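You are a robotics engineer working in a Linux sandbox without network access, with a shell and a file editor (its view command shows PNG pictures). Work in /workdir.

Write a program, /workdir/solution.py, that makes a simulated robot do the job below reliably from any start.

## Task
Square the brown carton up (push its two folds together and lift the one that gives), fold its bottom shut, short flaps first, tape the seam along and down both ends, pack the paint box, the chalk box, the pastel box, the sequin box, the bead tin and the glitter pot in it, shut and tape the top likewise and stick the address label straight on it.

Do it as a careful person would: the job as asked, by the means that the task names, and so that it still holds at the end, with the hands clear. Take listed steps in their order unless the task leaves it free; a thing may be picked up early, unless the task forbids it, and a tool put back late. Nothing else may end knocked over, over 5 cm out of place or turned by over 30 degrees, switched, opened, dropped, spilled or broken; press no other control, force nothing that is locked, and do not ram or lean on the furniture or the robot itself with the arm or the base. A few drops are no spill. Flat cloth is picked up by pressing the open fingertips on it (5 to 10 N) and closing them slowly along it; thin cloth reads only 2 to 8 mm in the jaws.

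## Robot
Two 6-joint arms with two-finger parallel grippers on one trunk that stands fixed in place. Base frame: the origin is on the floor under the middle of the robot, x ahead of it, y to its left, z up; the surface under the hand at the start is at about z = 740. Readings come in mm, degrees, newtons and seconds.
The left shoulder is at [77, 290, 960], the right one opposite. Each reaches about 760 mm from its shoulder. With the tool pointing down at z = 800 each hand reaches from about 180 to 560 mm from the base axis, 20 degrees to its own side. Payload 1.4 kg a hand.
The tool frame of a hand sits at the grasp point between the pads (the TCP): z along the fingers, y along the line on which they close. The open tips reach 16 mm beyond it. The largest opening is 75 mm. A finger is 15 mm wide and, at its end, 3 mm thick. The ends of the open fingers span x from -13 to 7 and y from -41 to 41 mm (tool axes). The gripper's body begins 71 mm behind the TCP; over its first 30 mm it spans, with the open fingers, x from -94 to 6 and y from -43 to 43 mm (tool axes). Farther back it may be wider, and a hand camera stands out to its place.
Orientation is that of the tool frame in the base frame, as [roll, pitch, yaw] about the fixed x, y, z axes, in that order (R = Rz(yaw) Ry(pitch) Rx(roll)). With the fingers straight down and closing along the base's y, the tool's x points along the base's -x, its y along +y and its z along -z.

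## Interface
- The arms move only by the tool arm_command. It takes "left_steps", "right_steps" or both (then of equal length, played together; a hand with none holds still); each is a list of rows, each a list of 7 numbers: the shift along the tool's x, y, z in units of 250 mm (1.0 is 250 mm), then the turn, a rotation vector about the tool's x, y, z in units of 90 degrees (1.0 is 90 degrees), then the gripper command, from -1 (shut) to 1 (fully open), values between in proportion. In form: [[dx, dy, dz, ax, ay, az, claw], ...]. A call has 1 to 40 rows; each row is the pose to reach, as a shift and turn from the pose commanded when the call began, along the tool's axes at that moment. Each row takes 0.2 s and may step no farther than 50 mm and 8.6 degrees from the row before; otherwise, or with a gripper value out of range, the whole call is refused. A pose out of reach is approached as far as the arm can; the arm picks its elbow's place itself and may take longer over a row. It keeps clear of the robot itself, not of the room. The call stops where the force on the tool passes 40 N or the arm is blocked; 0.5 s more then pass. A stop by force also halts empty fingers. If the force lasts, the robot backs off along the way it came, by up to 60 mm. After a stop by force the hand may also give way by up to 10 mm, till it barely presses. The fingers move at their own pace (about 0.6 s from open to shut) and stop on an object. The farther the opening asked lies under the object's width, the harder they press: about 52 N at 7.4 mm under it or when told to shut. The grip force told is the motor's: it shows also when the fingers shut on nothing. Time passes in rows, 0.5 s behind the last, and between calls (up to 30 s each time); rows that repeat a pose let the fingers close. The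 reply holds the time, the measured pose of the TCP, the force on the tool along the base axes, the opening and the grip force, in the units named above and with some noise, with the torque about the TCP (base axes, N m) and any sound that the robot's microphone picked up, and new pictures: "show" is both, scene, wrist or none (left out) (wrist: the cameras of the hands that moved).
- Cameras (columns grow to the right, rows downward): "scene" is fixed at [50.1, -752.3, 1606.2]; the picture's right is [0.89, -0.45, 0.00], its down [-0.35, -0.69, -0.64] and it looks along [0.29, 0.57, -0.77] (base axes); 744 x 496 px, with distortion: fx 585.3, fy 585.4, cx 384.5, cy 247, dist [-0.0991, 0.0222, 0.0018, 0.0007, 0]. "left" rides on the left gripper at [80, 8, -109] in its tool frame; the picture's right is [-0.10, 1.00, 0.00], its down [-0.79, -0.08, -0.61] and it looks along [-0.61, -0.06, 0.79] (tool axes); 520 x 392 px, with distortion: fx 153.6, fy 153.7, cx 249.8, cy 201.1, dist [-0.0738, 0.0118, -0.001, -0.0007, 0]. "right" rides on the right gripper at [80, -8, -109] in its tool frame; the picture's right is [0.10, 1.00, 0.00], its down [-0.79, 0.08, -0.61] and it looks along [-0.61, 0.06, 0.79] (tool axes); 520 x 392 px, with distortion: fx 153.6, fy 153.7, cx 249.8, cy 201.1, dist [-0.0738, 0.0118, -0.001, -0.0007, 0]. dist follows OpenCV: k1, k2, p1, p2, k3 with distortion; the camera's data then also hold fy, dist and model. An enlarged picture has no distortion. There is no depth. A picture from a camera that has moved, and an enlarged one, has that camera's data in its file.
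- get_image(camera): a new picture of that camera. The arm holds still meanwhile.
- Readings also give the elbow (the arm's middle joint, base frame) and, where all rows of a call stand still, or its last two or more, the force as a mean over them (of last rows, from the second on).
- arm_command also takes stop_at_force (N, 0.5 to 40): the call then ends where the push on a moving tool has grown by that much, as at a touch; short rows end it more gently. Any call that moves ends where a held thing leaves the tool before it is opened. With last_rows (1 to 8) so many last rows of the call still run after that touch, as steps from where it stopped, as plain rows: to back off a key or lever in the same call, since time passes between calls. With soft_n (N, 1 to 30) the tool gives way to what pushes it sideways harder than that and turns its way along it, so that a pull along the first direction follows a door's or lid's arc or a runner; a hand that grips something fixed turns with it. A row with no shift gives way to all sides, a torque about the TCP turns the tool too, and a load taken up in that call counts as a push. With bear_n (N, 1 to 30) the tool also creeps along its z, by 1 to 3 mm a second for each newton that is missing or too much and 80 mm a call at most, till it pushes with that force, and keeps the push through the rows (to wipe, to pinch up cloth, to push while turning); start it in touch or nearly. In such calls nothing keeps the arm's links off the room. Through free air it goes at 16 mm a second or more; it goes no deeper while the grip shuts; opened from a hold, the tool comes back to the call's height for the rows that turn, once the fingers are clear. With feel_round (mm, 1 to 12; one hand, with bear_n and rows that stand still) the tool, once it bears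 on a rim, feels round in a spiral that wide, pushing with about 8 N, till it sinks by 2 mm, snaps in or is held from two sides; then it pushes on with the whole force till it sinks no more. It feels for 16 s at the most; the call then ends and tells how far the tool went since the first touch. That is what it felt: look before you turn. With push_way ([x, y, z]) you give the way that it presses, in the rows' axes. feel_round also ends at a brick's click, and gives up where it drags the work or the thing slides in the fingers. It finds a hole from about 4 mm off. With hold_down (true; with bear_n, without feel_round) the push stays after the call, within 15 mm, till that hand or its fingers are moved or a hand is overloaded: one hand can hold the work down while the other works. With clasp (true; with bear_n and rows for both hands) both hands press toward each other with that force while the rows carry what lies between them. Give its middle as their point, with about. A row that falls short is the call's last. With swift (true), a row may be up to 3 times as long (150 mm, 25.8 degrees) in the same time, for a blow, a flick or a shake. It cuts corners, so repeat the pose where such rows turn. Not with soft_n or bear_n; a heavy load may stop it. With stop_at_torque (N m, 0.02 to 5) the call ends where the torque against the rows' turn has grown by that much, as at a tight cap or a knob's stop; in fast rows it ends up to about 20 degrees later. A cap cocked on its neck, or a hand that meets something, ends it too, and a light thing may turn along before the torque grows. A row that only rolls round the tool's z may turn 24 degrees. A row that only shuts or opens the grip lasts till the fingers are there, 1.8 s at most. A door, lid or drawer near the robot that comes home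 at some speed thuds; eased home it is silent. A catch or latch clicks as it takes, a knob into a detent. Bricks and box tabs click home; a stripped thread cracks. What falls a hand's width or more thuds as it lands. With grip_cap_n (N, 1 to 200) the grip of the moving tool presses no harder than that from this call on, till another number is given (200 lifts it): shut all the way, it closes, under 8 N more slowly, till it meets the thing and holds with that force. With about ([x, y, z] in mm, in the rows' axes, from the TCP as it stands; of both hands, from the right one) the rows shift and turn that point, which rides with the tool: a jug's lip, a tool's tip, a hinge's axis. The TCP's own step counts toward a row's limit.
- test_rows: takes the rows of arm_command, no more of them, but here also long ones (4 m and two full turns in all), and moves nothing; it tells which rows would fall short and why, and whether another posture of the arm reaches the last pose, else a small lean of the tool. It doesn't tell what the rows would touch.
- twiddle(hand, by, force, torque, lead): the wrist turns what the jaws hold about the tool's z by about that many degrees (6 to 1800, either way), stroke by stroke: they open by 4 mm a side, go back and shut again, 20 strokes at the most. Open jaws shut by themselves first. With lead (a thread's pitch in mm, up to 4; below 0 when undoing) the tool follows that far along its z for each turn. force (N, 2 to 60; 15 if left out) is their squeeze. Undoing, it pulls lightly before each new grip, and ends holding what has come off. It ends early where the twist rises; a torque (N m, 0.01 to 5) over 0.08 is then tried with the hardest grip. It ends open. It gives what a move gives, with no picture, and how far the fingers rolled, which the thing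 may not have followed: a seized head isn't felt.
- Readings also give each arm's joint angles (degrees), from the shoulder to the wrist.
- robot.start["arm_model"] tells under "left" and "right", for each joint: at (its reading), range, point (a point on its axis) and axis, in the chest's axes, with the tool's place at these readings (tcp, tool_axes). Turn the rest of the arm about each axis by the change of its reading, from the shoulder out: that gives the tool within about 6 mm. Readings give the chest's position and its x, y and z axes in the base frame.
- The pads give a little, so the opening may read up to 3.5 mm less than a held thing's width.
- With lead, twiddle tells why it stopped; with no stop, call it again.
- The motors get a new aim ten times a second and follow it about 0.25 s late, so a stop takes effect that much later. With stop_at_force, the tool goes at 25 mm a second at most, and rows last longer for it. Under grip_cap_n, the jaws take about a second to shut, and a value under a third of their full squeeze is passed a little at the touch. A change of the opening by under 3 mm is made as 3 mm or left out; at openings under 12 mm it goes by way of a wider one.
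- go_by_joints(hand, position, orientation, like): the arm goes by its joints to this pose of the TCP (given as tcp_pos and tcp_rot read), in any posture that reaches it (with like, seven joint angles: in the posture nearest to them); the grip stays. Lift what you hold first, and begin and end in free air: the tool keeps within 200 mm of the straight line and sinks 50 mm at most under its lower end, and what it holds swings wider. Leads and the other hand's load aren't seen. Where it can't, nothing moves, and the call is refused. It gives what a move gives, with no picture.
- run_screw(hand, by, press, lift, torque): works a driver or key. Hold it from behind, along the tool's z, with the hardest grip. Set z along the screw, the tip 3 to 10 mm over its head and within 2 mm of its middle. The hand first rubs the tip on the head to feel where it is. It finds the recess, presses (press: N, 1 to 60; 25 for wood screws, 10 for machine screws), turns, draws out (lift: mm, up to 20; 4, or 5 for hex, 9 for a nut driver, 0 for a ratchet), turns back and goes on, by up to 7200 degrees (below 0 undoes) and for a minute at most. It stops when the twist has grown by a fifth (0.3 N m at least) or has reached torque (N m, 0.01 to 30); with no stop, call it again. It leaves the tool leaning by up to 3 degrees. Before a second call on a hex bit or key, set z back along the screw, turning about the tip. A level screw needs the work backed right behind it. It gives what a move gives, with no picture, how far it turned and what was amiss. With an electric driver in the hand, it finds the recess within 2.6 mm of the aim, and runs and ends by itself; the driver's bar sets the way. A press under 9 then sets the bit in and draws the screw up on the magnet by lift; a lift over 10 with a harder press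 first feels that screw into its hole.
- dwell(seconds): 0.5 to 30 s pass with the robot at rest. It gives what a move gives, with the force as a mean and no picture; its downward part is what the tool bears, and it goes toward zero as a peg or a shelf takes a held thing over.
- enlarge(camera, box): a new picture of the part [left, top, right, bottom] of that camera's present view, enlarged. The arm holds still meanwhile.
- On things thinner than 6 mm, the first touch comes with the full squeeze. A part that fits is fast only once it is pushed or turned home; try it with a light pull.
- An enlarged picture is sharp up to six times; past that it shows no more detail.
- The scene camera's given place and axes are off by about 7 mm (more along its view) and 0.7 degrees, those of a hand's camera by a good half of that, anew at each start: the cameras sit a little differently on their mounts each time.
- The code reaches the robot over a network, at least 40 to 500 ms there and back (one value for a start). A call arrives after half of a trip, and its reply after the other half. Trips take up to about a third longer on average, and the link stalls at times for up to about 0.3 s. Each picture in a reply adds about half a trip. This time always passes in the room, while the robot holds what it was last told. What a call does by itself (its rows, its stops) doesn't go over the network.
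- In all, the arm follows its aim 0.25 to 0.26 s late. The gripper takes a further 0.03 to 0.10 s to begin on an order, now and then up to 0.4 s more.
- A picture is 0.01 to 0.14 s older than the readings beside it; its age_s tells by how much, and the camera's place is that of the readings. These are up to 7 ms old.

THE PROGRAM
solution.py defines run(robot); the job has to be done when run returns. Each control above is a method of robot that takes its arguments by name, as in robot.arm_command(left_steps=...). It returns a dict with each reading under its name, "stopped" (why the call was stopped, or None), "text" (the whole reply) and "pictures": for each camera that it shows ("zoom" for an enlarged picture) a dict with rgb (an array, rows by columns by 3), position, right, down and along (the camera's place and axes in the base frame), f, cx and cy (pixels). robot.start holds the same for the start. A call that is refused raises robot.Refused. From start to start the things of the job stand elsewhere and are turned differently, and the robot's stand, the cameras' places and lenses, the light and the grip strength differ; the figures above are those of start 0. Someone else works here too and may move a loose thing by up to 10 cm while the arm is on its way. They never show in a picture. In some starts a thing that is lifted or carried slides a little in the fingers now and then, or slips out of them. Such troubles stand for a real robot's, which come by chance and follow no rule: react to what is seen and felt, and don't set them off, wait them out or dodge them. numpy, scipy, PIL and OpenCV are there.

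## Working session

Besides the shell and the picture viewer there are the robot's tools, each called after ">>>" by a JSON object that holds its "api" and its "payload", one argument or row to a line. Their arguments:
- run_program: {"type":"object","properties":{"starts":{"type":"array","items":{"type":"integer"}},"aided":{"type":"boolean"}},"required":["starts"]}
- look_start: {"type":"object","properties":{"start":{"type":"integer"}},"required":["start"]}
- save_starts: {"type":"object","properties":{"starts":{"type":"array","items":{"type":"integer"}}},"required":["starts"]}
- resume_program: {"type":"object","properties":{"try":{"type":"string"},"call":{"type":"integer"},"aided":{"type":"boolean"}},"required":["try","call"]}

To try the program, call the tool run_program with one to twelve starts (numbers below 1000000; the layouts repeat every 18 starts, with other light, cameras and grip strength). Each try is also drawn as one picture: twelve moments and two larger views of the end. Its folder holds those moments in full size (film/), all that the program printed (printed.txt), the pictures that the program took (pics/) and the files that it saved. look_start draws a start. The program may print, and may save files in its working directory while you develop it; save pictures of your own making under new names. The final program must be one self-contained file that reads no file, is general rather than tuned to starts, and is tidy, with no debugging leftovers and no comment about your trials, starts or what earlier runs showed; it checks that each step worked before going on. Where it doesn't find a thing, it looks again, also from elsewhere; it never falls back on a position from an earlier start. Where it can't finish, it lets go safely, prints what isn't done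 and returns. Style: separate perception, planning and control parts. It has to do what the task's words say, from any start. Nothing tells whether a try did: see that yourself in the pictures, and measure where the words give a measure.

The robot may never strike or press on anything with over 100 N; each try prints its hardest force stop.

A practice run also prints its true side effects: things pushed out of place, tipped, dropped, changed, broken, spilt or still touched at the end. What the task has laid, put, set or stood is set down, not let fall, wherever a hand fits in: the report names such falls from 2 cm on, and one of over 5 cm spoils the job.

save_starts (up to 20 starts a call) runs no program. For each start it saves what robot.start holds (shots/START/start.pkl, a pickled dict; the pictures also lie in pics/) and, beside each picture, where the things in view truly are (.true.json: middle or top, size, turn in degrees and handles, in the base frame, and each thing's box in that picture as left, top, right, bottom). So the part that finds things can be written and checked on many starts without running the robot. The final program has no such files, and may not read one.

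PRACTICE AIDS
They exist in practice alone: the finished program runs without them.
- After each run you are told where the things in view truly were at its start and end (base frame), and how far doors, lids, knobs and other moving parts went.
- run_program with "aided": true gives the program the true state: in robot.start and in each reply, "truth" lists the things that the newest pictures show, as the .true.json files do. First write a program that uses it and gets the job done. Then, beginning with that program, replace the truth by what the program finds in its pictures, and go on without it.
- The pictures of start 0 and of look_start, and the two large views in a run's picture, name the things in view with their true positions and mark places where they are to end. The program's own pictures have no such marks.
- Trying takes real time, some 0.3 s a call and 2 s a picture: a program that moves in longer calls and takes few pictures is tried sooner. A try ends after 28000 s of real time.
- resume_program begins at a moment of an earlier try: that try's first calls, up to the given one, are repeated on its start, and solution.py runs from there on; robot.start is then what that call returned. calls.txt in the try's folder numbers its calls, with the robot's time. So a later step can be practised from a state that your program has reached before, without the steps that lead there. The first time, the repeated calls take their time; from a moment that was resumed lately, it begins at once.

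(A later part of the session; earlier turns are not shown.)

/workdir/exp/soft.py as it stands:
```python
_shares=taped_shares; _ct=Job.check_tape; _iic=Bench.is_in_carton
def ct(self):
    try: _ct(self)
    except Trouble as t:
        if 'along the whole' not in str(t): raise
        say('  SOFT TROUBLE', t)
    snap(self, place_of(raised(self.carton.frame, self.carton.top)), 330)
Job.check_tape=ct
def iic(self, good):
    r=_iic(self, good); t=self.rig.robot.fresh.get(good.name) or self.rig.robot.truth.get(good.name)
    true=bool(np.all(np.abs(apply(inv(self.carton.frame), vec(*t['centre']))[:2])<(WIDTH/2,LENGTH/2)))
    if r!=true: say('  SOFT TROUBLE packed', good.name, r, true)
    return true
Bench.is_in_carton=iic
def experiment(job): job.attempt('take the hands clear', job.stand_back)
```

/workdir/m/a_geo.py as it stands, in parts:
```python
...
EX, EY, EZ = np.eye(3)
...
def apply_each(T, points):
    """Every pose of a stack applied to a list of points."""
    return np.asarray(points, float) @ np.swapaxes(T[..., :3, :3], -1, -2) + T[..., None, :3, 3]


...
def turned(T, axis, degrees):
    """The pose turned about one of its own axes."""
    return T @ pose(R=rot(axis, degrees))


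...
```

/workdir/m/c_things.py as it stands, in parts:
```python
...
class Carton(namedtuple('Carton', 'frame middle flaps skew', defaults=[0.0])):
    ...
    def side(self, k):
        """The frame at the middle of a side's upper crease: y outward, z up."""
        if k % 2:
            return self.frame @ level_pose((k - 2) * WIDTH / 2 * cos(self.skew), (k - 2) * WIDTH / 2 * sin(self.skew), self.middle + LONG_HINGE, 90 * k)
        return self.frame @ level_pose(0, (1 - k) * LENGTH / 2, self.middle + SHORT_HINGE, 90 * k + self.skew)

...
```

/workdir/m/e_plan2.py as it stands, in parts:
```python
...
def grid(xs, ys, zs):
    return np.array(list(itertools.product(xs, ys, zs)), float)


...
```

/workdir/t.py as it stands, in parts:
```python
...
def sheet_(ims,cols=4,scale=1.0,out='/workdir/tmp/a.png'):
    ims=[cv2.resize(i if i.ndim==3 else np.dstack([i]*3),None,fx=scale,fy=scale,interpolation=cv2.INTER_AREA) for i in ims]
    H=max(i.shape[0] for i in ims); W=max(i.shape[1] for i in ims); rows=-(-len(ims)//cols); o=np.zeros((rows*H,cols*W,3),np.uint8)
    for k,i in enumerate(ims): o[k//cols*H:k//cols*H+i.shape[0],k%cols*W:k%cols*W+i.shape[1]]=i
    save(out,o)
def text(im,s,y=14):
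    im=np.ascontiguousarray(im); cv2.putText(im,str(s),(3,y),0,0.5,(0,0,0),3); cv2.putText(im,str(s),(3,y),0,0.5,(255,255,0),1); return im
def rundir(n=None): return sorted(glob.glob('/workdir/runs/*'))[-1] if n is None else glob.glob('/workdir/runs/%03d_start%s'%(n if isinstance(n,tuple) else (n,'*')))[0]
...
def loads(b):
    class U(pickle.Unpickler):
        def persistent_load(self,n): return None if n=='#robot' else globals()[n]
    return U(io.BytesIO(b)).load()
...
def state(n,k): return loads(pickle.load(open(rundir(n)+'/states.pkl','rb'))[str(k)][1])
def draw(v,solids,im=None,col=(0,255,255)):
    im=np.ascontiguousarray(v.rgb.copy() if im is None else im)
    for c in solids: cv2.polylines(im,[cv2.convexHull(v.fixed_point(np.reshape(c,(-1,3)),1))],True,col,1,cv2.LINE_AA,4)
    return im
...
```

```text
truly, at the start (base frame, mm): brown carton middle [441.0, -61.0, 742.0], turned -110.0 degrees; paint box middle [465.0, 187.0, 754.0], turned 158.0 degrees; brown carton inside top [400.0, -45.0, 828.0], turned -110.0 degrees; chalk box middle [345.0, 187.0, 751.0], turned -102.0 degrees; pastel box middle [447.0, 299.0, 750.0], turned -51.0 degrees; sequin box middle [589.0, 113.0, 752.0], turned 129.0 degrees; bead tin middle [569.0, 216.0, 752.0], turned -116.0 degrees; glitter pot middle [677.0, 190.0, 756.0], turned 167.0 degrees; address label middle [681.0, -525.0, 815.0], turned -95.0 degrees; brown carton back bottom flap middle [294.0, -187.0, 752.0], turned to 0.0 degrees (shut 90.0, open 0.0); brown carton front bottom flap middle [353.0, -28.0, 742.0], turned to 0.0 degrees (shut 90.0, open 0.0); wooden gift tray middle [350.0, 480.0, 755.0], turned -90.0 degrees; brown carton right bottom flap middle [285.0, -221.0, 745.0], turned to -0.0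 degrees (shut 90.0, open 0.0); brown carton back wall middle [382.0, -220.0, 752.0], turned to 178.0 degrees (shut 90.0, open 0.0); brown carton left bottom flap middle [369.0, 4.0, 749.0], turned to 0.0 degrees (shut 90.0, open 0.0); brown carton left wall middle [454.0, -28.0, 749.0], turned to 2.0 degrees (shut 90.0, open 0.0)
truly, at the end (base frame, mm): brown carton middle [510.0, -44.0, 792.0], turned -53.0 degrees; paint box middle [471.0, -86.0, 761.0], turned 124.0 degrees; brown carton inside top [441.0, -97.0, 748.0], turned -53.0 degrees; chalk box middle [413.0, -125.0, 758.0], turned -56.0 degrees; pastel box middle [412.0, -122.0, 779.0], turned 122.0 degrees; sequin box middle [471.0, -81.0, 787.0], turned 126.0 degrees; address label middle [681.0, -525.0, 815.0], turned -95.0 degrees; brown carton front top flap middle [476.0, -71.0, 847.0], turned to 84.8 degrees (shut 90.0, open 0.0); brown carton back top flap middle [410.0, -129.0, 847.0], turned to 84.7 degrees (shut 90.0, open 0.0); brown carton left top flap middle [397.0, -36.0, 839.0], turned to 90.0 degrees (shut 90.0, open 0.0); red tape gun middle [548.0, -528.0, 769.0], turned 95.0 degrees; brown carton back wall middle [376.0, -155.0, 792.0], turned to 92.3 degrees (shut 90.0, open 0.0); brown carton left wall middle [369.0, -3.0, 792.0], turned to 87.7 degrees (shut 90.0, open 0.0); brown carton left bottom flap middle [397.0, -36.0, 745.0], turned to 89.7 degrees (shut 90.0, open 0.0); brown carton front bottom flap middle [476.0, -71.0, 742.0], turned to 90.0 degrees (shut 90.0, open 0.0); brown carton back bottom flap middle [411.0, -129.0, 742.0], turned to 90.0 degrees (shut 90.0, open 0.0)
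truly, parts that move: brown carton back bottom flap turns from 90 (shut) to 0 (open) degrees: 0 at the start, 0 to 90.3 on the way, 90 at the end; brown carton front bottom flap turns from 90 (shut) to 0 (open) degrees: 0 at the start, -0.3 to 90.3 on the way, 90 at the end; brown carton right bottom flap turns from 90 (shut) to 0 (open) degrees: -0 at the start, -0 to 146.1 on the way, 89.7 at the end; brown carton back wall turns from 90 (shut) to 0 (open) degrees: 178 at the start, 45 to 178 on the way, 92.3 at the end; brown carton left bottom flap turns from 90 (shut) to 0 (open) degrees: 0 at the start, 0 to 146.8 on the way, 89.7 at the end; brown carton left wall turns from 90 (shut) to 0 (open) degrees: 2 at the start, 2 to 106.1 on the way, 87.7 at the end; brown carton back top flap turns from 90 (shut) to 0 (open) degrees: 0 at the start, -0.7 to 90.3 on the way, 84.7 at the end; brown carton front top flap turns from 90 (shut) to 0 (open) degrees: 0 at the start, -1.5 to 90.3 on the way, 84.8 at the end
Trying to tape the bottom: a move was stopped: stopped in row 9 (right hand): the held thing left the tool; the commanded pose is now the measured one
Trying to pack the sequin box: the left hand does not hold what it should
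Trying to pack the bead tin: a move was stopped: stopped in row 6 (left hand): the held thing left the tool; the commanded pose is now the measured one
Trying to tape the top: a move was stopped: stopped in row 10 (right hand): the held thing left the tool; the commanded pose is now the measured one
Trying to tape the top: a move was stopped: stopped in row 3 (right hand): the force on the tool passed its limit at 40 N (the readings are from after the stop); the commanded pose is now the measured one
Trying to tape the top: the tape gun could not be gripped
Trying to tape the top: a move was stopped: stopped in row 3 (right hand): the force on the tool passed its limit at 40 N (the readings are from after the stop); the commanded pose is now the measured one

start 41: the program ran to its end; ended at 2074 s after 919 calls; force stops 0; side effects: none; picture: runs/087_start41/film.png
truly, at the start (base frame, mm): paint box middle [436.0, 311.0, 754.0], turned -36.0 degrees; brown carton inside top [320.0, 72.0, 828.0], turned -77.0 degrees; chalk box middle [295.0, 314.0, 751.0], turned -24.0 degrees; pastel box middle [286.0, 460.0, 750.0], turned 119.0 degrees; sequin box middle [571.0, 346.0, 752.0], turned 66.0 degrees; bead tin middle [640.0, 448.0, 752.0], turned 24.0 degrees; glitter pot middle [396.0, 424.0, 756.0], turned 9.0 degrees; address label middle [650.0, -284.0, 815.0], turned -123.0 degrees; brown carton front bottom flap middle [272.0, 61.0, 742.0], turned to 0.0 degrees (shut 90.0, open 0.0); brown carton left bottom flap middle [268.0, 96.0, 749.0], turned to 0.0 degrees (shut 90.0, open 0.0); brown carton back bottom flap middle [311.0, -104.0, 752.0], turned to 0.0 degrees (shut 90.0, open 0.0); brown carton left wall middle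 [355.0, 117.0, 749.0], turned to 2.0 degrees (shut 90.0, open 0.0); brown carton right bottom flap middle [323.0, -138.0, 745.0], turned to -0.0 degrees (shut 90.0, open 0.0); brown carton back wall middle [402.0, -83.0, 752.0], turned to 178.0 degrees (shut 90.0, open 0.0); brown carton right wall middle [411.0, -117.0, 745.0], turned to 2.0 degrees (shut 90.0, open 0.0); brown carton front top flap middle [455.0, 104.0, 742.0], turned to 0.0 degrees (shut 90.0, open 0.0)
truly, at the end (base frame, mm): brown carton middle [501.0, -19.0, 792.0], turned -113.0 degrees; paint box middle [453.0, -3.0, 761.0], turned -117.0 degrees; brown carton inside top [421.0, 15.0, 748.0], turned -113.0 degrees; chalk box middle [386.0, 26.0, 758.0], turned 64.0 degrees; pastel box middle [389.0, 26.0, 779.0], turned 64.0 degrees; sequin box middle [455.0, -1.0, 787.0], turned 66.0 degrees; glitter pot middle [390.0, 25.0, 805.0], turned -58.0 degrees; address label middle [454.0, -3.0, 845.0], turned -23.0 degrees; red tape gun middle [397.0, -307.0, 769.0], turned -3.0 degrees; brown carton right wall middle [373.0, -98.0, 792.0], turned to 88.7 degrees (shut 90.0, open 0.0); brown carton right top flap middle [389.0, -58.0, 839.0], turned to 90.0 degrees (shut 90.0, open 0.0); brown carton left top flap middle [452.0, 86.0, 839.0], turned to 90.0 degrees (shut 90.0, open 0.0); brown carton left wall middle [468.0, 126.0, 792.0], turned to 88.7 degrees (shut 90.0, open 0.0); wooden gift tray middle [299.0, 680.0, 755.0], turned -90.0 degrees; brown carton back top flap middle [380.0, 29.0, 843.0], turned to 89.9 degrees (shut 90.0, open 0.0)
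truly, parts that move: brown carton front bottom flap turns from 90 (shut) to 0 (open) degrees: 0 at the start, -3.2 to 90.3 on the way, 90 at the end; brown carton left bottom flap turns from 90 (shut) to 0 (open) degrees: 0 at the start, 0 to 142.8 on the way, 89.7 at the end; brown carton back bottom flap turns from 90 (shut) to 0 (open) degrees: 0 at the start, -2.9 to 90.3 on the way, 90 at the end; brown carton left wall turns from 90 (shut) to 0 (open) degrees: 2 at the start, 2 to 104.8 on the way, 88.7 at the end; brown carton right bottom flap turns from 90 (shut) to 0 (open) degrees: -0 at the start, -0 to 149.2 on the way, 89.7 at the end; brown carton back wall turns from 90 (shut) to 0 (open) degrees: 178 at the start, 45 to 178 on the way, 91.3 at the end; brown carton right wall turns from 90 (shut) to 0 (open) degrees: 2 at the start, 2 to 135 on the way, 88.7 at the end; brown carton front top flap turns from 90 (shut) to 0 (open) degrees: 0 at the start, -1.5 to 90.3 on the way, 90.3 at the end
Trying to tape the top: a move was stopped: out of reach
Trying to tape the top: a move was stopped: out of reach

start 44: the program ran to its end; ended at 1732 s after 770 calls; force stops 0; side effects: none; picture: runs/087_start44/film.png
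truly, at the start (base frame, mm): paint box middle [500.0, 355.0, 754.0], turned 68.0 degrees; brown carton inside top [440.0, 49.0, 828.0], turned -79.0 degrees; chalk box middle [375.0, 247.0, 751.0], turned 169.0 degrees; pastel box middle [398.0, 373.0, 750.0], turned -131.0 degrees; sequin box middle [677.0, 294.0, 752.0], turned -21.0 degrees; bead tin middle [630.0, 412.0, 752.0], turned -94.0 degrees; glitter pot middle [584.0, 270.0, 756.0], turned 101.0 degrees; address label middle [723.0, -356.0, 815.0], turned -96.0 degrees; brown carton front bottom flap middle [391.0, 40.0, 742.0], turned to 0.0 degrees (shut 90.0, open 0.0); brown carton left bottom flap middle [388.0, 75.0, 749.0], turned to 0.0 degrees (shut 90.0, open 0.0); brown carton back bottom flap middle [423.0, -127.0, 752.0], turned to 0.0 degrees (shut 90.0, open 0.0); brown carton left wall middle [477.0, 92.0, 749.0], turned to 2.0 degrees (shut 90.0, open 0.0); brown carton right bottom flap middle [434.0, -161.0, 745.0], turned to -0.0 degrees (shut 90.0, open 0.0); brown carton back wall middle [515.0, -109.0, 752.0], turned to 178.0 degrees (shut 90.0, open 0.0); brown carton right wall middle [522.0, -144.0, 745.0], turned to 2.0 degrees (shut 90.0, open 0.0); brown carton left top flap middle [565.0, 109.0, 749.0], turned to 0.0 degrees (shut 90.0, open 0.0)
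truly, at the end (base frame, mm): brown carton middle [507.0, -74.0, 792.0], turned -113.0 degrees; paint box middle [455.0, -60.0, 761.0], turned 62.0 degrees; brown carton inside top [427.0, -40.0, 748.0], turned -113.0 degrees; chalk box middle [391.0, -32.0, 758.0], turned -115.0 degrees; pastel box middle [394.0, -31.0, 779.0], turned -116.0 degrees; sequin box middle [456.0, -60.0, 787.0], turned 66.0 degrees; glitter pot middle [395.0, -29.0, 805.0], turned -76.0 degrees; address label middle [460.0, -59.0, 845.0], turned -23.0 degrees; brown carton right top flap middle [395.0, -114.0, 838.0], turned to 90.9 degrees (shut 90.0, open 0.0); brown carton right wall middle [378.0, -154.0, 792.0], turned to 88.8 degrees (shut 90.0, open 0.0); red tape gun middle [493.0, -346.0, 769.0], turned 20.0 degrees; wooden gift tray middle [400.0, 630.0, 755.0], turned -90.0 degrees; brown carton back top flap middle [386.0, -26.0, 843.0], turned to 89.9 degrees (shut 90.0, open 0.0); brown carton front top flap middle [467.0, -57.0, 843.0], turned to 90.3 degrees (shut 90.0, open 0.0)
truly, parts that move: brown carton front bottom flap turns from 90 (shut) to 0 (open) degrees: 0 at the start, -0.1 to 90.3 on the way, 90 at the end; brown carton left bottom flap turns from 90 (shut) to 0 (open) degrees: 0 at the start, 0 to 144.7 on the way, 89.7 at the end; brown carton back bottom flap turns from 90 (shut) to 0 (open) degrees: 0 at the start, 0 to 90.3 on the way, 90 at the end; brown carton left wall turns from 90 (shut) to 0 (open) degrees: 2 at the start, 2 to 106 on the way, 88.8 at the end; brown carton right bottom flap turns from 90 (shut) to 0 (open) degrees: -0 at the start, -0 to 147.3 on the way, 89.7 at the end; brown carton back wall turns from 90 (shut) to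 0 (open) degrees: 178 at the start, 45 to 178 on the way, 91.2 at the end; brown carton right wall turns from 90 (shut) to 0 (open) degrees: 2 at the start, 2 to 135 on the way, 88.8 at the end; brown carton left top flap turns from 90 (shut) to 0 (open) degrees: 0 at the start, 0 to 144 on the way, 90 at the end

start 46: the program ran to its end; ended at 302 s after 118 calls; force stops 0; side effects: none; picture: runs/087_start46/film.png
truly, at the start (base frame, mm): brown carton middle [398.0, 20.0, 742.0], turned -90.0 degrees; paint box middle [433.0, 220.0, 754.0], turned -3.0 degrees; brown carton inside top [353.0, 20.0, 828.0], turned -90.0 degrees; chalk box middle [358.0, 409.0, 751.0], turned 3.0 degrees; pastel box middle [310.0, 254.0, 750.0], turned 59.0 degrees; sequin box middle [439.0, 323.0, 752.0], turned -130.0 degrees; bead tin middle [565.0, 347.0, 752.0], turned 28.0 degrees; glitter pot middle [623.0, 232.0, 756.0], turned 4.0 degrees; address label middle [653.0, -410.0, 815.0], turned -90.0 degrees; brown carton front bottom flap middle [304.0, 20.0, 742.0], turned to 0.0 degrees (shut 90.0, open 0.0); brown carton left bottom flap middle [308.0, 55.0, 749.0], turned to 0.0 degrees (shut 90.0, open 0.0); brown carton back bottom flap middle [304.0, -150.0, 752.0], turned to 0.0 degrees (shut 90.0, open 0.0); brown carton left wall middle [398.0, 55.0, 749.0], turned to 2.0 degrees (shut 90.0, open 0.0); brown carton right bottom flap middle [308.0, -185.0, 745.0], turned to -0.0 degrees (shut 90.0, open 0.0); brown carton back wall middle [398.0, -150.0, 752.0], turned to 178.0 degrees (shut 90.0, open 0.0); brown carton right wall middle [398.0, -185.0, 745.0], turned to 2.0 degrees (shut 90.0, open 0.0)
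truly, at the end (base frame, mm): brown carton middle [398.0, 20.0, 742.0], turned -90.0 degrees; paint box middle [433.0, 220.0, 754.0], turned -3.0 degrees; brown carton inside top [353.0, 20.0, 828.0], turned -90.0 degrees; chalk box middle [358.0, 409.0, 751.0], turned 3.0 degrees; pastel box middle [310.0, 254.0, 750.0], turned 59.0 degrees; sequin box middle [439.0, 323.0, 752.0], turned -130.0 degrees; bead tin middle [565.0, 347.0, 752.0], turned 28.0 degrees; glitter pot middle [623.0, 232.0, 756.0], turned 4.0 degrees; address label middle [653.0, -410.0, 815.0], turned -90.0 degrees; label feeder middle [679.0, -410.0, 777.0], turned -90.0 degrees; red tape gun middle [397.0, -406.0, 769.0], turned 10.0 degrees; brown carton right top flap middle [488.0, -185.0, 745.0], turned to -0.0 degrees (shut 90.0, open 0.0); brown carton back top flap middle [492.0, -150.0, 752.0], turned to 0.0 degrees (shut 90.0, open 0.0); brown carton right wall middle [398.0, -185.0, 745.0], turned to 2.0 degrees (shut 90.0, open 0.0); brown carton back wall middle [398.0, -150.0, 752.0], turned to 178.0 degrees (shut 90.0, open 0.0); carton leaflet middle [692.0, -45.0, 873.0], turned -90.0 degrees
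truly, parts that move: brown carton front bottom flap turns from 90 (shut) to 0 (open) degrees: 0 at the start, 0 to 0 on the way, 0 at the end; brown carton left bottom flap turns from 90 (shut) to 0 (open) degrees: 0 at the start, 0 to 0 on the way, 0 at the end; brown carton back bottom flap turns from 90 (shut) to 0 (open) degrees: 0 at the start, 0 to 0 on the way, 0 at the end; brown carton left wall turns from 90 (shut) to 0 (open) degrees: 2 at the start, 2 to 2 on the way, 2 at the end; brown carton right bottom flap turns from 90 (shut) to 0 (open) degrees: -0 at the start, -0 to -0 on the way, -0 at the end; brown carton back wall turns from 90 (shut) to 0 (open) degrees: 178 at the start, 178 to 178 on the way, 178 at the end; brown carton right wall turns from 90 (shut) to 0 (open) degrees: 2 at the start, 2 to 2 on the way, 2 at the end; brown carton back top flap turns from 90 (shut) to 0 (open) degrees: 0 at the start, 0 to 0 on the way, 0 at the end
Trying to find the things: the pastel box was not found
Trying to find the things: the pastel box was not found
Trying to find the things: the pastel box was not found
Trying to find the things: the pastel box was not found

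start 48: the program ran to its end; ended at 1819 s after 770 calls; force stops 0; side effects: none; picture: runs/087_start48/film.png
truly, at the start (base frame, mm): brown carton middle [437.0, 77.0, 742.0], turned -101.0 degrees; paint box middle [503.0, 244.0, 754.0], turned 0.0 degrees; brown carton inside top [393.0, 86.0, 828.0], turned -101.0 degrees; chalk box middle [419.0, 392.0, 751.0], turned 24.0 degrees; pastel box middle [368.0, 496.0, 750.0], turned 21.0 degrees; sequin box middle [587.0, 509.0, 752.0], turned 92.0 degrees; bead tin middle [538.0, 368.0, 752.0], turned 152.0 degrees; glitter pot middle [630.0, 355.0, 756.0], turned -166.0 degrees; address label middle [728.0, -326.0, 815.0], turned -77.0 degrees; brown carton back bottom flap middle [314.0, -73.0, 752.0], turned to 0.0 degrees (shut 90.0, open 0.0); brown carton right bottom flap middle [311.0, -108.0, 745.0], turned to -0.0 degrees (shut 90.0, open 0.0); brown carton front bottom flap middle [345.0, 94.0, 742.0], turned to 0.0 degrees (shut 90.0, open 0.0); brown carton back wall middle [406.0, -90.0, 752.0], turned to 178.0 degrees (shut 90.0, open 0.0); brown carton left bottom flap middle [355.0, 128.0, 749.0], turned to 0.0 degrees (shut 90.0, open 0.0); brown carton left wall middle [443.0, 112.0, 749.0], turned to 2.0 degrees (shut 90.0, open 0.0); brown carton back top flap middle [498.0, -107.0, 752.0], turned to 0.0 degrees (shut 90.0, open 0.0)
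truly, at the end (base frame, mm): brown carton middle [503.0, -57.0, 792.0], turned -115.0 degrees; paint box middle [455.0, -37.0, 761.0], turned -116.0 degrees; brown carton inside top [424.0, -20.0, 748.0], turned -115.0 degrees; chalk box middle [391.0, -10.0, 758.0], turned 64.0 degrees; pastel box middle [393.0, -13.0, 779.0], turned 65.0 degrees; sequin box middle [455.0, -40.0, 787.0], turned 65.0 degrees; bead tin middle [453.0, -45.0, 811.0], turned -85.0 degrees; glitter pot middle [393.0, -13.0, 805.0], turned 16.0 degrees; address label middle [457.0, -41.0, 845.0], turned -25.0 degrees; red tape gun middle [445.0, -331.0, 769.0], turned 14.0 degrees; brown carton right wall middle [372.0, -134.0, 792.0], turned to 87.9 degrees (shut 90.0, open 0.0); brown carton right top flap middle [389.0, -94.0, 838.0], turned to 91.1 degrees (shut 90.0, open 0.0); wooden gift tray middle [349.0, 680.0, 755.0], turned -90.0 degrees
truly, parts that move: brown carton back bottom flap turns from 90 (shut) to 0 (open) degrees: 0 at the start, -1.9 to 90.3 on the way, 90 at the end; brown carton right bottom flap turns from 90 (shut) to 0 (open) degrees: -0 at the start, -0 to 147.3 on the way, 89.7 at the end; brown carton front bottom flap turns from 90 (shut) to 0 (open) degrees: 0 at the start, -1.7 to 90.3 on the way, 90 at the end; brown carton back wall turns from 90 (shut) to 0 (open) degrees: 178 at the start, 45 to 178 on the way, 92.1 at the end; brown carton left bottom flap turns from 90 (shut) to 0 (open) degrees: 0 at the start, 0 to 146.8 on the way, 89.7 at the end; brown carton left wall turns from 90 (shut) to 0 (open) degrees: 2 at the start, 2 to 104.4 on the way, 87.9 at the end; brown carton back top flap turns from 90 (shut) to 0 (open) degrees: 0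 at the start, 0 to 90.3 on the way, 89.9 at the end; brown carton front top flap turns from 90 (shut) to 0 (open) degrees: 0 at the start, -1.5 to 90.3 on the way, 90.3 at the end

start 50: the program ran to its end; ended at 1991 s after 752 calls; force stops 0; side effects: none; picture: runs/087_start50/film.png
truly, at the start (base frame, mm): brown carton middle [348.0, -80.0, 742.0], turned -90.0 degrees; paint box middle [408.0, 126.0, 754.0], turned 124.0 degrees; brown carton inside top [303.0, -80.0, 828.0], turned -90.0 degrees; chalk box middle [222.0, 117.0, 751.0], turned -20.0 degrees; pastel box middle [289.0, 243.0, 750.0], turned -47.0 degrees; sequin box middle [556.0, 249.0, 752.0], turned -107.0 degrees; bead tin middle [531.0, 148.0, 752.0], turned 17.0 degrees; glitter pot middle [480.0, 271.0, 756.0], turned -25.0 degrees; address label middle [603.0, -510.0, 815.0], turned -90.0 degrees; brown carton left bottom flap middle [258.0, -45.0, 749.0], turned to 0.0 degrees (shut 90.0, open 0.0); brown carton front bottom flap middle [254.0, -80.0, 742.0], turned to 0.0 degrees (shut 90.0, open 0.0); brown carton left wall middle [348.0, -45.0, 749.0], turned to 2.0 degrees (shut 90.0, open 0.0); brown carton back bottom flap middle [254.0, -250.0, 752.0], turned to 0.0 degrees (shut 90.0, open 0.0); brown carton left top flap middle [438.0, -45.0, 749.0], turned to 0.0 degrees (shut 90.0, open 0.0); brown carton back wall middle [348.0, -250.0, 752.0], turned to 178.0 degrees (shut 90.0, open 0.0); brown carton front top flap middle [442.0, -80.0, 742.0], turned to 0.0 degrees (shut 90.0, open 0.0)
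truly, at the end (base frame, mm): brown carton middle [478.0, -97.0, 792.0], turned -112.0 degrees; paint box middle [429.0, -77.0, 761.0], turned 66.0 degrees; brown carton inside top [398.0, -64.0, 748.0], turned -112.0 degrees; chalk box middle [363.0, -52.0, 758.0], turned 65.0 degrees; pastel box middle [365.0, -54.0, 779.0], turned 64.0 degrees; sequin box middle [429.0, -79.0, 787.0], turned -112.0 degrees; bead tin middle [428.0, -79.0, 811.0], turned 34.0 degrees; glitter pot middle [367.0, -52.0, 805.0], turned 42.0 degrees; address label middle [433.0, -79.0, 845.0], turned -22.0 degrees; red tape gun middle [347.0, -509.0, 769.0], turned 11.0 degrees; wooden gift tray middle [250.0, 480.0, 755.0], turned -90.0 degrees; brown carton right top flap middle [368.0, -138.0, 839.0], turned to 90.0 degrees (shut 90.0, open 0.0); brown carton right wall middle [352.0, -178.0, 792.0], turned to 89.7 degrees (shut 90.0, open 0.0); brown carton front top flap middle [438.0, -81.0, 843.0], turned to 90.3 degrees (shut 90.0, open 0.0); brown carton back top flap middle [357.0, -48.0, 843.0], turned to 89.9 degrees (shut 90.0, open 0.0); needle case middle [351.0, 658.0, 763.0], turned 90.0 degrees
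truly, parts that move: brown carton left bottom flap turns from 90 (shut) to 0 (open) degrees: 0 at the start, 0 to 145.9 on the way, 89.7 at the end; brown carton front bottom flap turns from 90 (shut) to 0 (open) degrees: 0 at the start, -0.1 to 90.3 on the way, 90 at the end; brown carton left wall turns from 90 (shut) to 0 (open) degrees: 2 at the start, 2 to 107 on the way, 89.7 at the end; brown carton back bottom flap turns from 90 (shut) to 0 (open) degrees: 0 at the start, 0 to 90.3 on the way, 90 at the end; brown carton left top flap turns from 90 (shut) to 0 (open) degrees: 0 at the start, 0 to 147.7 on the way, 90 at the end; brown carton back wall turns from 90 (shut) to 0 (open) degrees: 178 at the start, 45 to 178 on the way, 90.3 at the end; brown carton front top flap turns from 90 (shut) to 0 (open) degrees: 0 at the start, -1.5 to 90.3 on the way, 90.3 at the end; brown carton back top flap turns from 90 (shut) to 0 (open) degrees: 0 at the start, 0 to 90.3 on the way, 89.9 at the end

start 51: the program ran to its end; ended at 1801 s after 766 calls; force stops 0; side effects: none; picture: runs/087_start51/film.png
truly, at the start (base frame, mm): brown carton middle [402.0, 7.0, 742.0], turned -93.0 degrees; paint box middle [506.0, 337.0, 754.0], turned -78.0 degrees; brown carton inside top [357.0, 9.0, 828.0], turned -93.0 degrees; chalk box middle [400.0, 219.0, 751.0], turned 22.0 degrees; pastel box middle [320.0, 392.0, 750.0], turned -50.0 degrees; sequin box middle [541.0, 222.0, 752.0], turned -72.0 degrees; bead tin middle [726.0, 270.0, 752.0], turned 151.0 degrees; glitter pot middle [419.0, 316.0, 756.0], turned -179.0 degrees; address label middle [663.0, -337.0, 815.0], turned -88.0 degrees; brown carton back bottom flap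 middle [299.0, -158.0, 752.0], turned to 0.0 degrees (shut 90.0, open 0.0); brown carton front bottom flap middle [308.0, 12.0, 742.0], turned to 0.0 degrees (shut 90.0, open 0.0); brown carton left bottom flap middle [314.0, 47.0, 749.0], turned to 0.0 degrees (shut 90.0, open 0.0); brown carton back wall middle [393.0, -163.0, 752.0], turned to 178.0 degrees (shut 90.0, open 0.0); brown carton left wall middle [404.0, 42.0, 749.0], turned to 2.0 degrees (shut 90.0, open 0.0); brown carton back top flap middle [487.0, -167.0, 752.0], turned to 0.0 degrees (shut 90.0, open 0.0); brown carton front top flap middle [496.0, 2.0, 742.0], turned to 0.0 degrees (shut 90.0, open 0.0)
truly, at the end (base frame, mm): brown carton middle [504.0, -68.0, 792.0], turned -114.0 degrees; paint box middle [452.0, -54.0, 761.0], turned 63.0 degrees; brown carton inside top [425.0, -33.0, 748.0], turned -114.0 degrees; chalk box middle [391.0, -23.0, 758.0], turned 66.0 degrees; pastel box middle [390.0, -26.0, 779.0], turned -115.0 degrees; sequin box middle [455.0, -52.0, 787.0], turned -114.0 degrees; bead tin middle [453.0, -52.0, 811.0], turned 168.0 degrees; glitter pot middle [393.0, -24.0, 805.0], turned -111.0 degrees; address label middle [456.0, -54.0, 845.0], turned -23.0 degrees; red tape gun middle [449.0, -373.0, 769.0], turned 11.0 degrees; brown carton right top flap middle [390.0, -107.0, 839.0], turned to 90.0 degrees (shut 90.0, open 0.0); brown carton right wall middle [373.0, -147.0, 792.0], turned to 87.7 degrees (shut 90.0, open 0.0); wooden gift tray middle [350.0, 580.0, 755.0], turned -90.0 degrees; brown carton back top flap middle [382.0, -21.0, 843.0], turned to 89.9 degrees (shut 90.0, open 0.0); brown carton front top flap middle [465.0, -51.0, 843.0],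 turned to 90.3 degrees (shut 90.0, open 0.0)
truly, parts that move: brown carton back bottom flap turns from 90 (shut) to 0 (open) degrees: 0 at the start, 0 to 90.3 on the way, 90 at the end; brown carton front bottom flap turns from 90 (shut) to 0 (open) degrees: 0 at the start, 0 to 90.3 on the way, 90 at the end; brown carton left bottom flap turns from 90 (shut) to 0 (open) degrees: 0 at the start, 0 to 146.9 on the way, 89.7 at the end; brown carton back wall turns from 90 (shut) to 0 (open) degrees: 178 at the start, 45 to 178 on the way, 92.3 at the end; brown carton left wall turns from 90 (shut) to 0 (open) degrees: 2 at the start, 2 to 103.3 on the way, 87.7 at the end; brown carton back top flap turns from 90 (shut) to 0 (open) degrees: 0 at the start, -0.2 to 90.3 on the way, 89.9 at the end; brown carton front top flap turns from 90 (shut) to 0 (open) degrees: 0 at the start, -1.5 to 90.3 on the way, 90.3 at the end; brown carton left top flap turns from 90 (shut) to 0 (open) degrees: 0 at the start, 0 to 145.8 on the way, 90 at the end

start 52: the program ran to its end; ended at 1907 s after 816 calls; force stops 1, the hardest at 40 N; side effects: none; picture: runs/087_start52/film.png
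truly, at the start (base frame, mm): paint box middle [418.0, 191.0, 754.0], turned -6.0 degrees; brown carton inside top [352.0, 18.0, 828.0], turned -98.0 degrees; chalk box middle [450.0, 357.0, 751.0], turned 171.0 degrees; pastel box middle [329.0, 294.0, 750.0], turned -166.0 degrees; sequin box middle [528.0, 240.0, 752.0], turned -170.0 degrees; bead tin middle [557.0, 329.0, 752.0], turned 28.0 degrees; glitter pot middle [644.0, 314.0, 756.0], turned -148.0 degrees; address label middle [730.0, -405.0, 815.0], turned -105.0 degrees; brown carton front bottom flap middle [304.0, 24.0, 742.0], turned to 0.0 degrees (shut 90.0, open 0.0); brown carton left bottom flap middle [312.0, 59.0, 749.0], turned to 0.0 degrees (shut 90.0, open 0.0); brown carton back bottom flap middle [281.0, -144.0, 752.0], turned to 0.0 degrees (shut 90.0, open 0.0); brown carton right bottom flap middle [280.0, -180.0, 745.0], turned to -0.0 degrees (shut 90.0, open 0.0); brown carton left wall middle [401.0, 47.0, 749.0], turned to 2.0 degrees (shut 90.0, open 0.0); brown carton back wall middle [374.0, -157.0, 752.0], turned to 178.0 degrees (shut 90.0, open 0.0); brown carton right wall middle [370.0, -192.0, 745.0], turned to 2.0 degrees (shut 90.0, open 0.0); brown carton front top flap middle [490.0, -1.0, 742.0], turned to 0.0 degrees (shut 90.0, open 0.0)
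truly, at the end (base frame, mm): brown carton middle [492.0, -80.0, 792.0], turned -119.0 degrees; paint box middle [444.0, -58.0, 761.0], turned -121.0 degrees; brown carton inside top [416.0, -37.0, 748.0], turned -119.0 degrees; chalk box middle [381.0, -25.0, 758.0], turned -123.0 degrees; pastel box middle [381.0, -25.0, 779.0], turned -123.0 degrees; sequin box middle [442.0, -62.0, 787.0], turned 60.0 degrees; bead tin middle [441.0, -61.0, 811.0], turned 13.0 degrees; glitter pot middle [383.0, -26.0, 805.0], turned 53.0 degrees; address label middle [444.0, -61.0, 845.0], turned -29.0 degrees; brown carton right top flap middle [375.0, -108.0, 839.0], turned to 90.0 degrees (shut 90.0, open 0.0); brown carton right wall middle [355.0, -146.0, 792.0], turned to 87.9 degrees (shut 90.0, open 0.0); red tape gun middle [498.0, -397.0, 769.0], turned -5.0 degrees; wooden gift tray middle [349.0, 580.0, 755.0], turned -90.0 degrees; brown carton front top flap middle [454.0, -59.0, 843.0], turned to 90.3 degrees (shut 90.0, open 0.0); brown carton back top flap middle [375.0, -21.0, 843.0], turned to 89.9 degrees (shut 90.0, open 0.0)
truly, parts that move: brown carton front bottom flap turns from 90 (shut) to 0 (open) degrees: 0 at the start, -2.2 to 90.3 on the way, 90 at the end; brown carton left bottom flap turns from 90 (shut) to 0 (open) degrees: 0 at the start, 0 to 146.9 on the way, 89.7 at the end; brown carton back bottom flap turns from 90 (shut) to 0 (open) degrees: 0 at the start, -2.1 to 90.3 on the way, 90 at the end; brown carton right bottom flap turns from 90 (shut) to 0 (open) degrees: -0 at the start, -0 to 147.2 on the way, 89.7 at the end; brown carton left wall turns from 90 (shut) to 0 (open) degrees: 2 at the start, 2 to 106.3 on the way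, 87.9 at the end; brown carton back wall turns from 90 (shut) to 0 (open) degrees: 178 at the start, 45 to 178 on the way, 92.1 at the end; brown carton right wall turns from 90 (shut) to 0 (open) degrees: 2 at the start, 2 to 135 on the way, 87.9 at the end; brown carton front top flap turns from 90 (shut) to 0 (open) degrees: 0 at the start, -1.5 to 90.3 on the way, 90.3 at the end
Trying to pack the glitter pot: the left hand does not hold what it should
Trying to pack the glitter pot: the left hand does not hold what it should

start 53: the program ran to its end; ended at 2214 s after 884 calls; force stops 0; side effects: none; picture: runs/087_start53/film.png
truly, at the start (base frame, mm): brown carton middle [392.0, 101.0, 742.0], turned -71.0 degrees; paint box middle [492.0, 326.0, 754.0], turned -49.0 degrees; brown carton inside top [350.0, 86.0, 828.0], turned -71.0 degrees; chalk box middle [343.0, 329.0, 751.0], turned 4.0 degrees; pastel box middle [444.0, 476.0, 750.0], turned -137.0 degrees; sequin box middle [614.0, 420.0, 752.0], turned 68.0 degrees; bead tin middle [716.0, 414.0, 752.0], turned 134.0 degrees; glitter pot middle [330.0, 461.0, 756.0], turned 137.0 degrees; address label middle [691.0, -324.0, 815.0], turned -106.0 degrees; brown carton front bottom flap middle [304.0, 69.0, 742.0], turned to 0.0 degrees (shut 90.0, open 0.0); brown carton left bottom flap middle [296.0, 104.0, 749.0], turned to 0.0 degrees (shut 90.0, open 0.0); brown carton back bottom flap middle [360.0, -91.0, 752.0], turned to 0.0 degrees (shut 90.0, open 0.0); brown carton left wall middle [380.0, 134.0, 749.0], turned to 2.0 degrees (shut 90.0, open 0.0); brown carton right bottom flap middle [375.0, -123.0, 745.0], turned to -0.0 degrees (shut 90.0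, open 0.0); brown carton back wall middle [449.0, -60.0, 752.0], turned to 178.0 degrees (shut 90.0, open 0.0); brown carton left top flap middle [465.0, 164.0, 749.0], turned to 0.0 degrees (shut 90.0, open 0.0)
truly, at the end (base frame, mm): brown carton middle [505.0, -59.0, 792.0], turned -113.0 degrees; paint box middle [453.0, -44.0, 761.0], turned -115.0 degrees; brown carton inside top [425.0, -24.0, 748.0], turned -113.0 degrees; chalk box middle [389.0, -14.0, 758.0], turned 65.0 degrees; pastel box middle [388.0, -14.0, 779.0], turned -115.0 degrees; sequin box middle [457.0, -40.0, 787.0], turned 65.0 degrees; bead tin middle [451.0, -43.0, 811.0], turned 22.0 degrees; glitter pot middle [391.0, -16.0, 805.0], turned -72.0 degrees; address label middle [458.0, -46.0, 845.0], turned -23.0 degrees; red tape gun middle [439.0, -284.0, 769.0], turned 19.0 degrees; brown carton right wall middle [375.0, -139.0, 792.0], turned to 87.7 degrees (shut 90.0, open 0.0); brown carton right top flap middle [391.0, -99.0, 839.0], turned to 90.0 degrees (shut 90.0, open 0.0); wooden gift tray middle [349.0, 680.0, 755.0], turned -90.0 degrees; brown carton left top flap middle [457.0, 44.0, 839.0], turned to 90.0 degrees (shut 90.0, open 0.0)
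truly, parts that move: brown carton front bottom flap turns from 90 (shut) to 0 (open) degrees: 0 at the start, -3.6 to 90.3 on the way, 90 at the end; brown carton left bottom flap turns from 90 (shut) to 0 (open) degrees: 0 at the start, 0 to 147.1 on the way, 89.7 at the end; brown carton back bottom flap turns from 90 (shut) to 0 (open) degrees: 0 at the start, -3.5 to 90.3 on the way, 90 at the end; brown carton left wall turns from 90 (shut) to 0 (open) degrees: 2 at the start, 2 to 135 on the way, 87.7 at the end; brown carton right bottom flap turns from 90 (shut) to 0 (open) degrees: -0 at the start, -0 to 145.3 on the way, 89.7 at the end; brown carton back wall turns from 90 (shut) to 0 (open) degrees: 178 at the start, 45 to 178 on the way, 92.3 at the end; brown carton left top flap turns from 90 (shut) to 0 (open) degrees: 0 at the start, 0 to 144.9 on the way, 90 at the end; brown carton back top flap turns from 90 (shut) to 0 (open) degrees: 0 at the start, -0.4 to 90.3 on the way, 89.9 at the end
Trying to square the carton up: a move was stopped: stopped in row 7 (right hand): the held thing left the tool; the commanded pose is now the measured one
Trying to pack the chalk box: the left hand does not hold what it should
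Trying to tape the top: a move was stopped: out of reach
```

```bash
cd /workdir; for s in 36 37 39 40 41 44 46 48 50 51 52 53; do echo "$s: $(grep "   tape" runs/087_start$s/dev.txt | sed 's/   tape //' | python3 -c "
import sys
print(' '.join(str([round(x,2) for x in eval(l)]).replace(' ','') for l in sys.stdin))")"; grep "TROUBLE" runs/087_start$s/dev.txt | sed "s/'attempt:[0-9]*', //; s/the readings are from.*'), //; s/; the commanded pose is now the measured one//; s/'//g; s/a move was stopped: //; s/:[0-9]*//g" | cut -c1-190; done
```

```text
36: [1.0,1.0,1.0]
  TROUBLE 384 Trouble(the left hand does not hold what it should) 5 [<lambda>, pack, take, check_grip]
  TROUBLE 399 Trouble(out of reach) 6 [<lambda>, pack, take, hmove, move]
  TROUBLE 414 Trouble(out of reach) 6 [<lambda>, pack, take, hmove, move]
  TROUBLE 429 Trouble(out of reach) 6 [<lambda>, pack, take, hmove, move]
37: [1.0,1.0,1.0] [1.0,1.0,1.0]
39: [1.0,1.0,0.17] [1.0,1.0,0.17] [1.0,1.0,0.33] [1.0,1.0,1.0]
  SOFT TROUBLE the tape does not run along the whole seam and down both ends
40: [1.0,1.0,0.17] [1.0,1.0,0.33] [1.0,1.0,0.83]
  TROUBLE 238 Trouble(stopped in row 9 (right hand) the held thing left the tool) 7 [tape, fetch_gun, take_gun, lift, hmove, move]
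  SOFT TROUBLE the tape does not run along the whole seam and down both ends
  SOFT TROUBLE packed chalk box False True
  TROUBLE 455 Trouble(the left hand does not hold what it should) 6 [<lambda>, pack, bring_nearer, take, check_grip]
  TROUBLE 490 Trouble(stopped in row 6 (left hand) the held thing left the tool) 7 [<lambda>, pack, take, lift, hmove, move]
  TROUBLE 663 Trouble(stopped in row 10 (right hand) the held thing left the tool) 5 [tape, go, hmove, move]
  TROUBLE 710 Trouble(stopped in row 3 (right hand) the force on the tool passed its limit at 40 N (the readings are from after the stop)) 7 [tape, fetch_gun, move_gun, take_gun, hmove, move
  TROUBLE 767 Trouble(the tape gun could not be gripped) 5 [tape, fetch_gun, move_gun, take_gun]
  TROUBLE 804 Trouble(stopped in row 3 (right hand) the force on the tool passed its limit at 40 N (the readings are from after the stop)) 7 [tape, fetch_gun, move_gun, take_gun, hmove, move
41: [1.0,1.0,0.33] [1.0,1.0,0.5] [1.0,1.0,0.5] [1.0,1.0,0.33] [1.0,1.0,0.83] [1.0,1.0,0.83]
  SOFT TROUBLE the tape does not run along the whole seam and down both ends
  TROUBLE 635 Trouble(out of reach) 5 [tape, roll, hmove, move]
  TROUBLE 721 Trouble(out of reach) 5 [tape, roll, hmove, move]
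  SOFT TROUBLE the tape does not run along the whole seam and down both ends
44: [1.0,1.0,0.83] [1.0,1.0,0.83] [1.0,1.0,0.83] [1.0,1.0,1.0]
  SOFT TROUBLE the tape does not run along the whole seam and down both ends
46: 
  TROUBLE 58 Trouble(the pastel box was not found) 3 [survey, search_goods]
  TROUBLE 78 Trouble(the pastel box was not found) 3 [survey, search_goods]
  TROUBLE 98 Trouble(the pastel box was not found) 3 [survey, search_goods]
  TROUBLE 118 Trouble(the pastel box was not found) 3 [survey, search_goods]
48: [1.0,1.0,0.83] [1.0,1.0,1.0] [1.0,1.0,0.5] [1.0,1.0,1.0]
50: [1.0,1.0,1.0] [1.0,1.0,1.0]
51: [1.0,1.0,0.33] [1.0,1.0,1.0] [1.0,1.0,1.0]
52: [1.0,1.0,0.17] [1.0,1.0,0.17] [1.0,1.0,0.17] [1.0,0.83,0.5] [1.0,1.0,1.0]
  SOFT TROUBLE the tape does not run along the whole seam and down both ends
  TROUBLE 496 Trouble(the left hand does not hold what it should) 5 [<lambda>, pack, take, check_grip]
  TROUBLE 510 Trouble(the left hand does not hold what it should) 5 [<lambda>, pack, take, check_grip]
53: [1.0,1.0,0.83] [1.0,1.0,0.83] [1.0,1.0,0.83] [1.0,1.0,1.0]
  TROUBLE 65 Trouble(stopped in row 7 (right hand) the held thing left the tool) 8 [square_up, make_room, move_gun, take_gun, lift, hmove, move]
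  SOFT TROUBLE the tape does not run along the whole seam and down both ends
  TROUBLE 424 Trouble(the left hand does not hold what it should) 5 [<lambda>, pack, take, check_grip]
  TROUBLE 700 Trouble(out of reach) 5 [tape, roll, hmove, move]
```

```bash
cd /workdir && cat > tmp/ends.py <<'E'
from t import *
import re
ims=[]
for s in (39,40,41,44,52,37):
    d=rundir((87,s)); L=open(d+'/dev.txt').read().split('\n'); k=next(i for i,l in enumerate(L) if l.startswith('   tape'))
    n=int(re.findall(r'mv (\d+)',[l for l in L[:k] if l.startswith('  mv')][-1])[0])+1
    j=state((87,s),7)[0]; c=j.carton
    fs=[f for f in sorted(glob.glob(d+'/v*.pkl')) if int(f[-7:-4])>=n][:3]
    v=loads(open(fs[0],'rb').read())['view']
    wall=turned(c.side(2),EX,-90)
    im=draw(v,[apply_each(wall,grid((-12,12),(4,25),(0,))),apply_each(wall,grid((-87,87),(-5,95),(0,)))])
    ims.append(text(cv2.resize(im,(420,315)),s))
sheet_(ims,3)
E
./py - < tmp/ends.py
```

```text
(no output)
```

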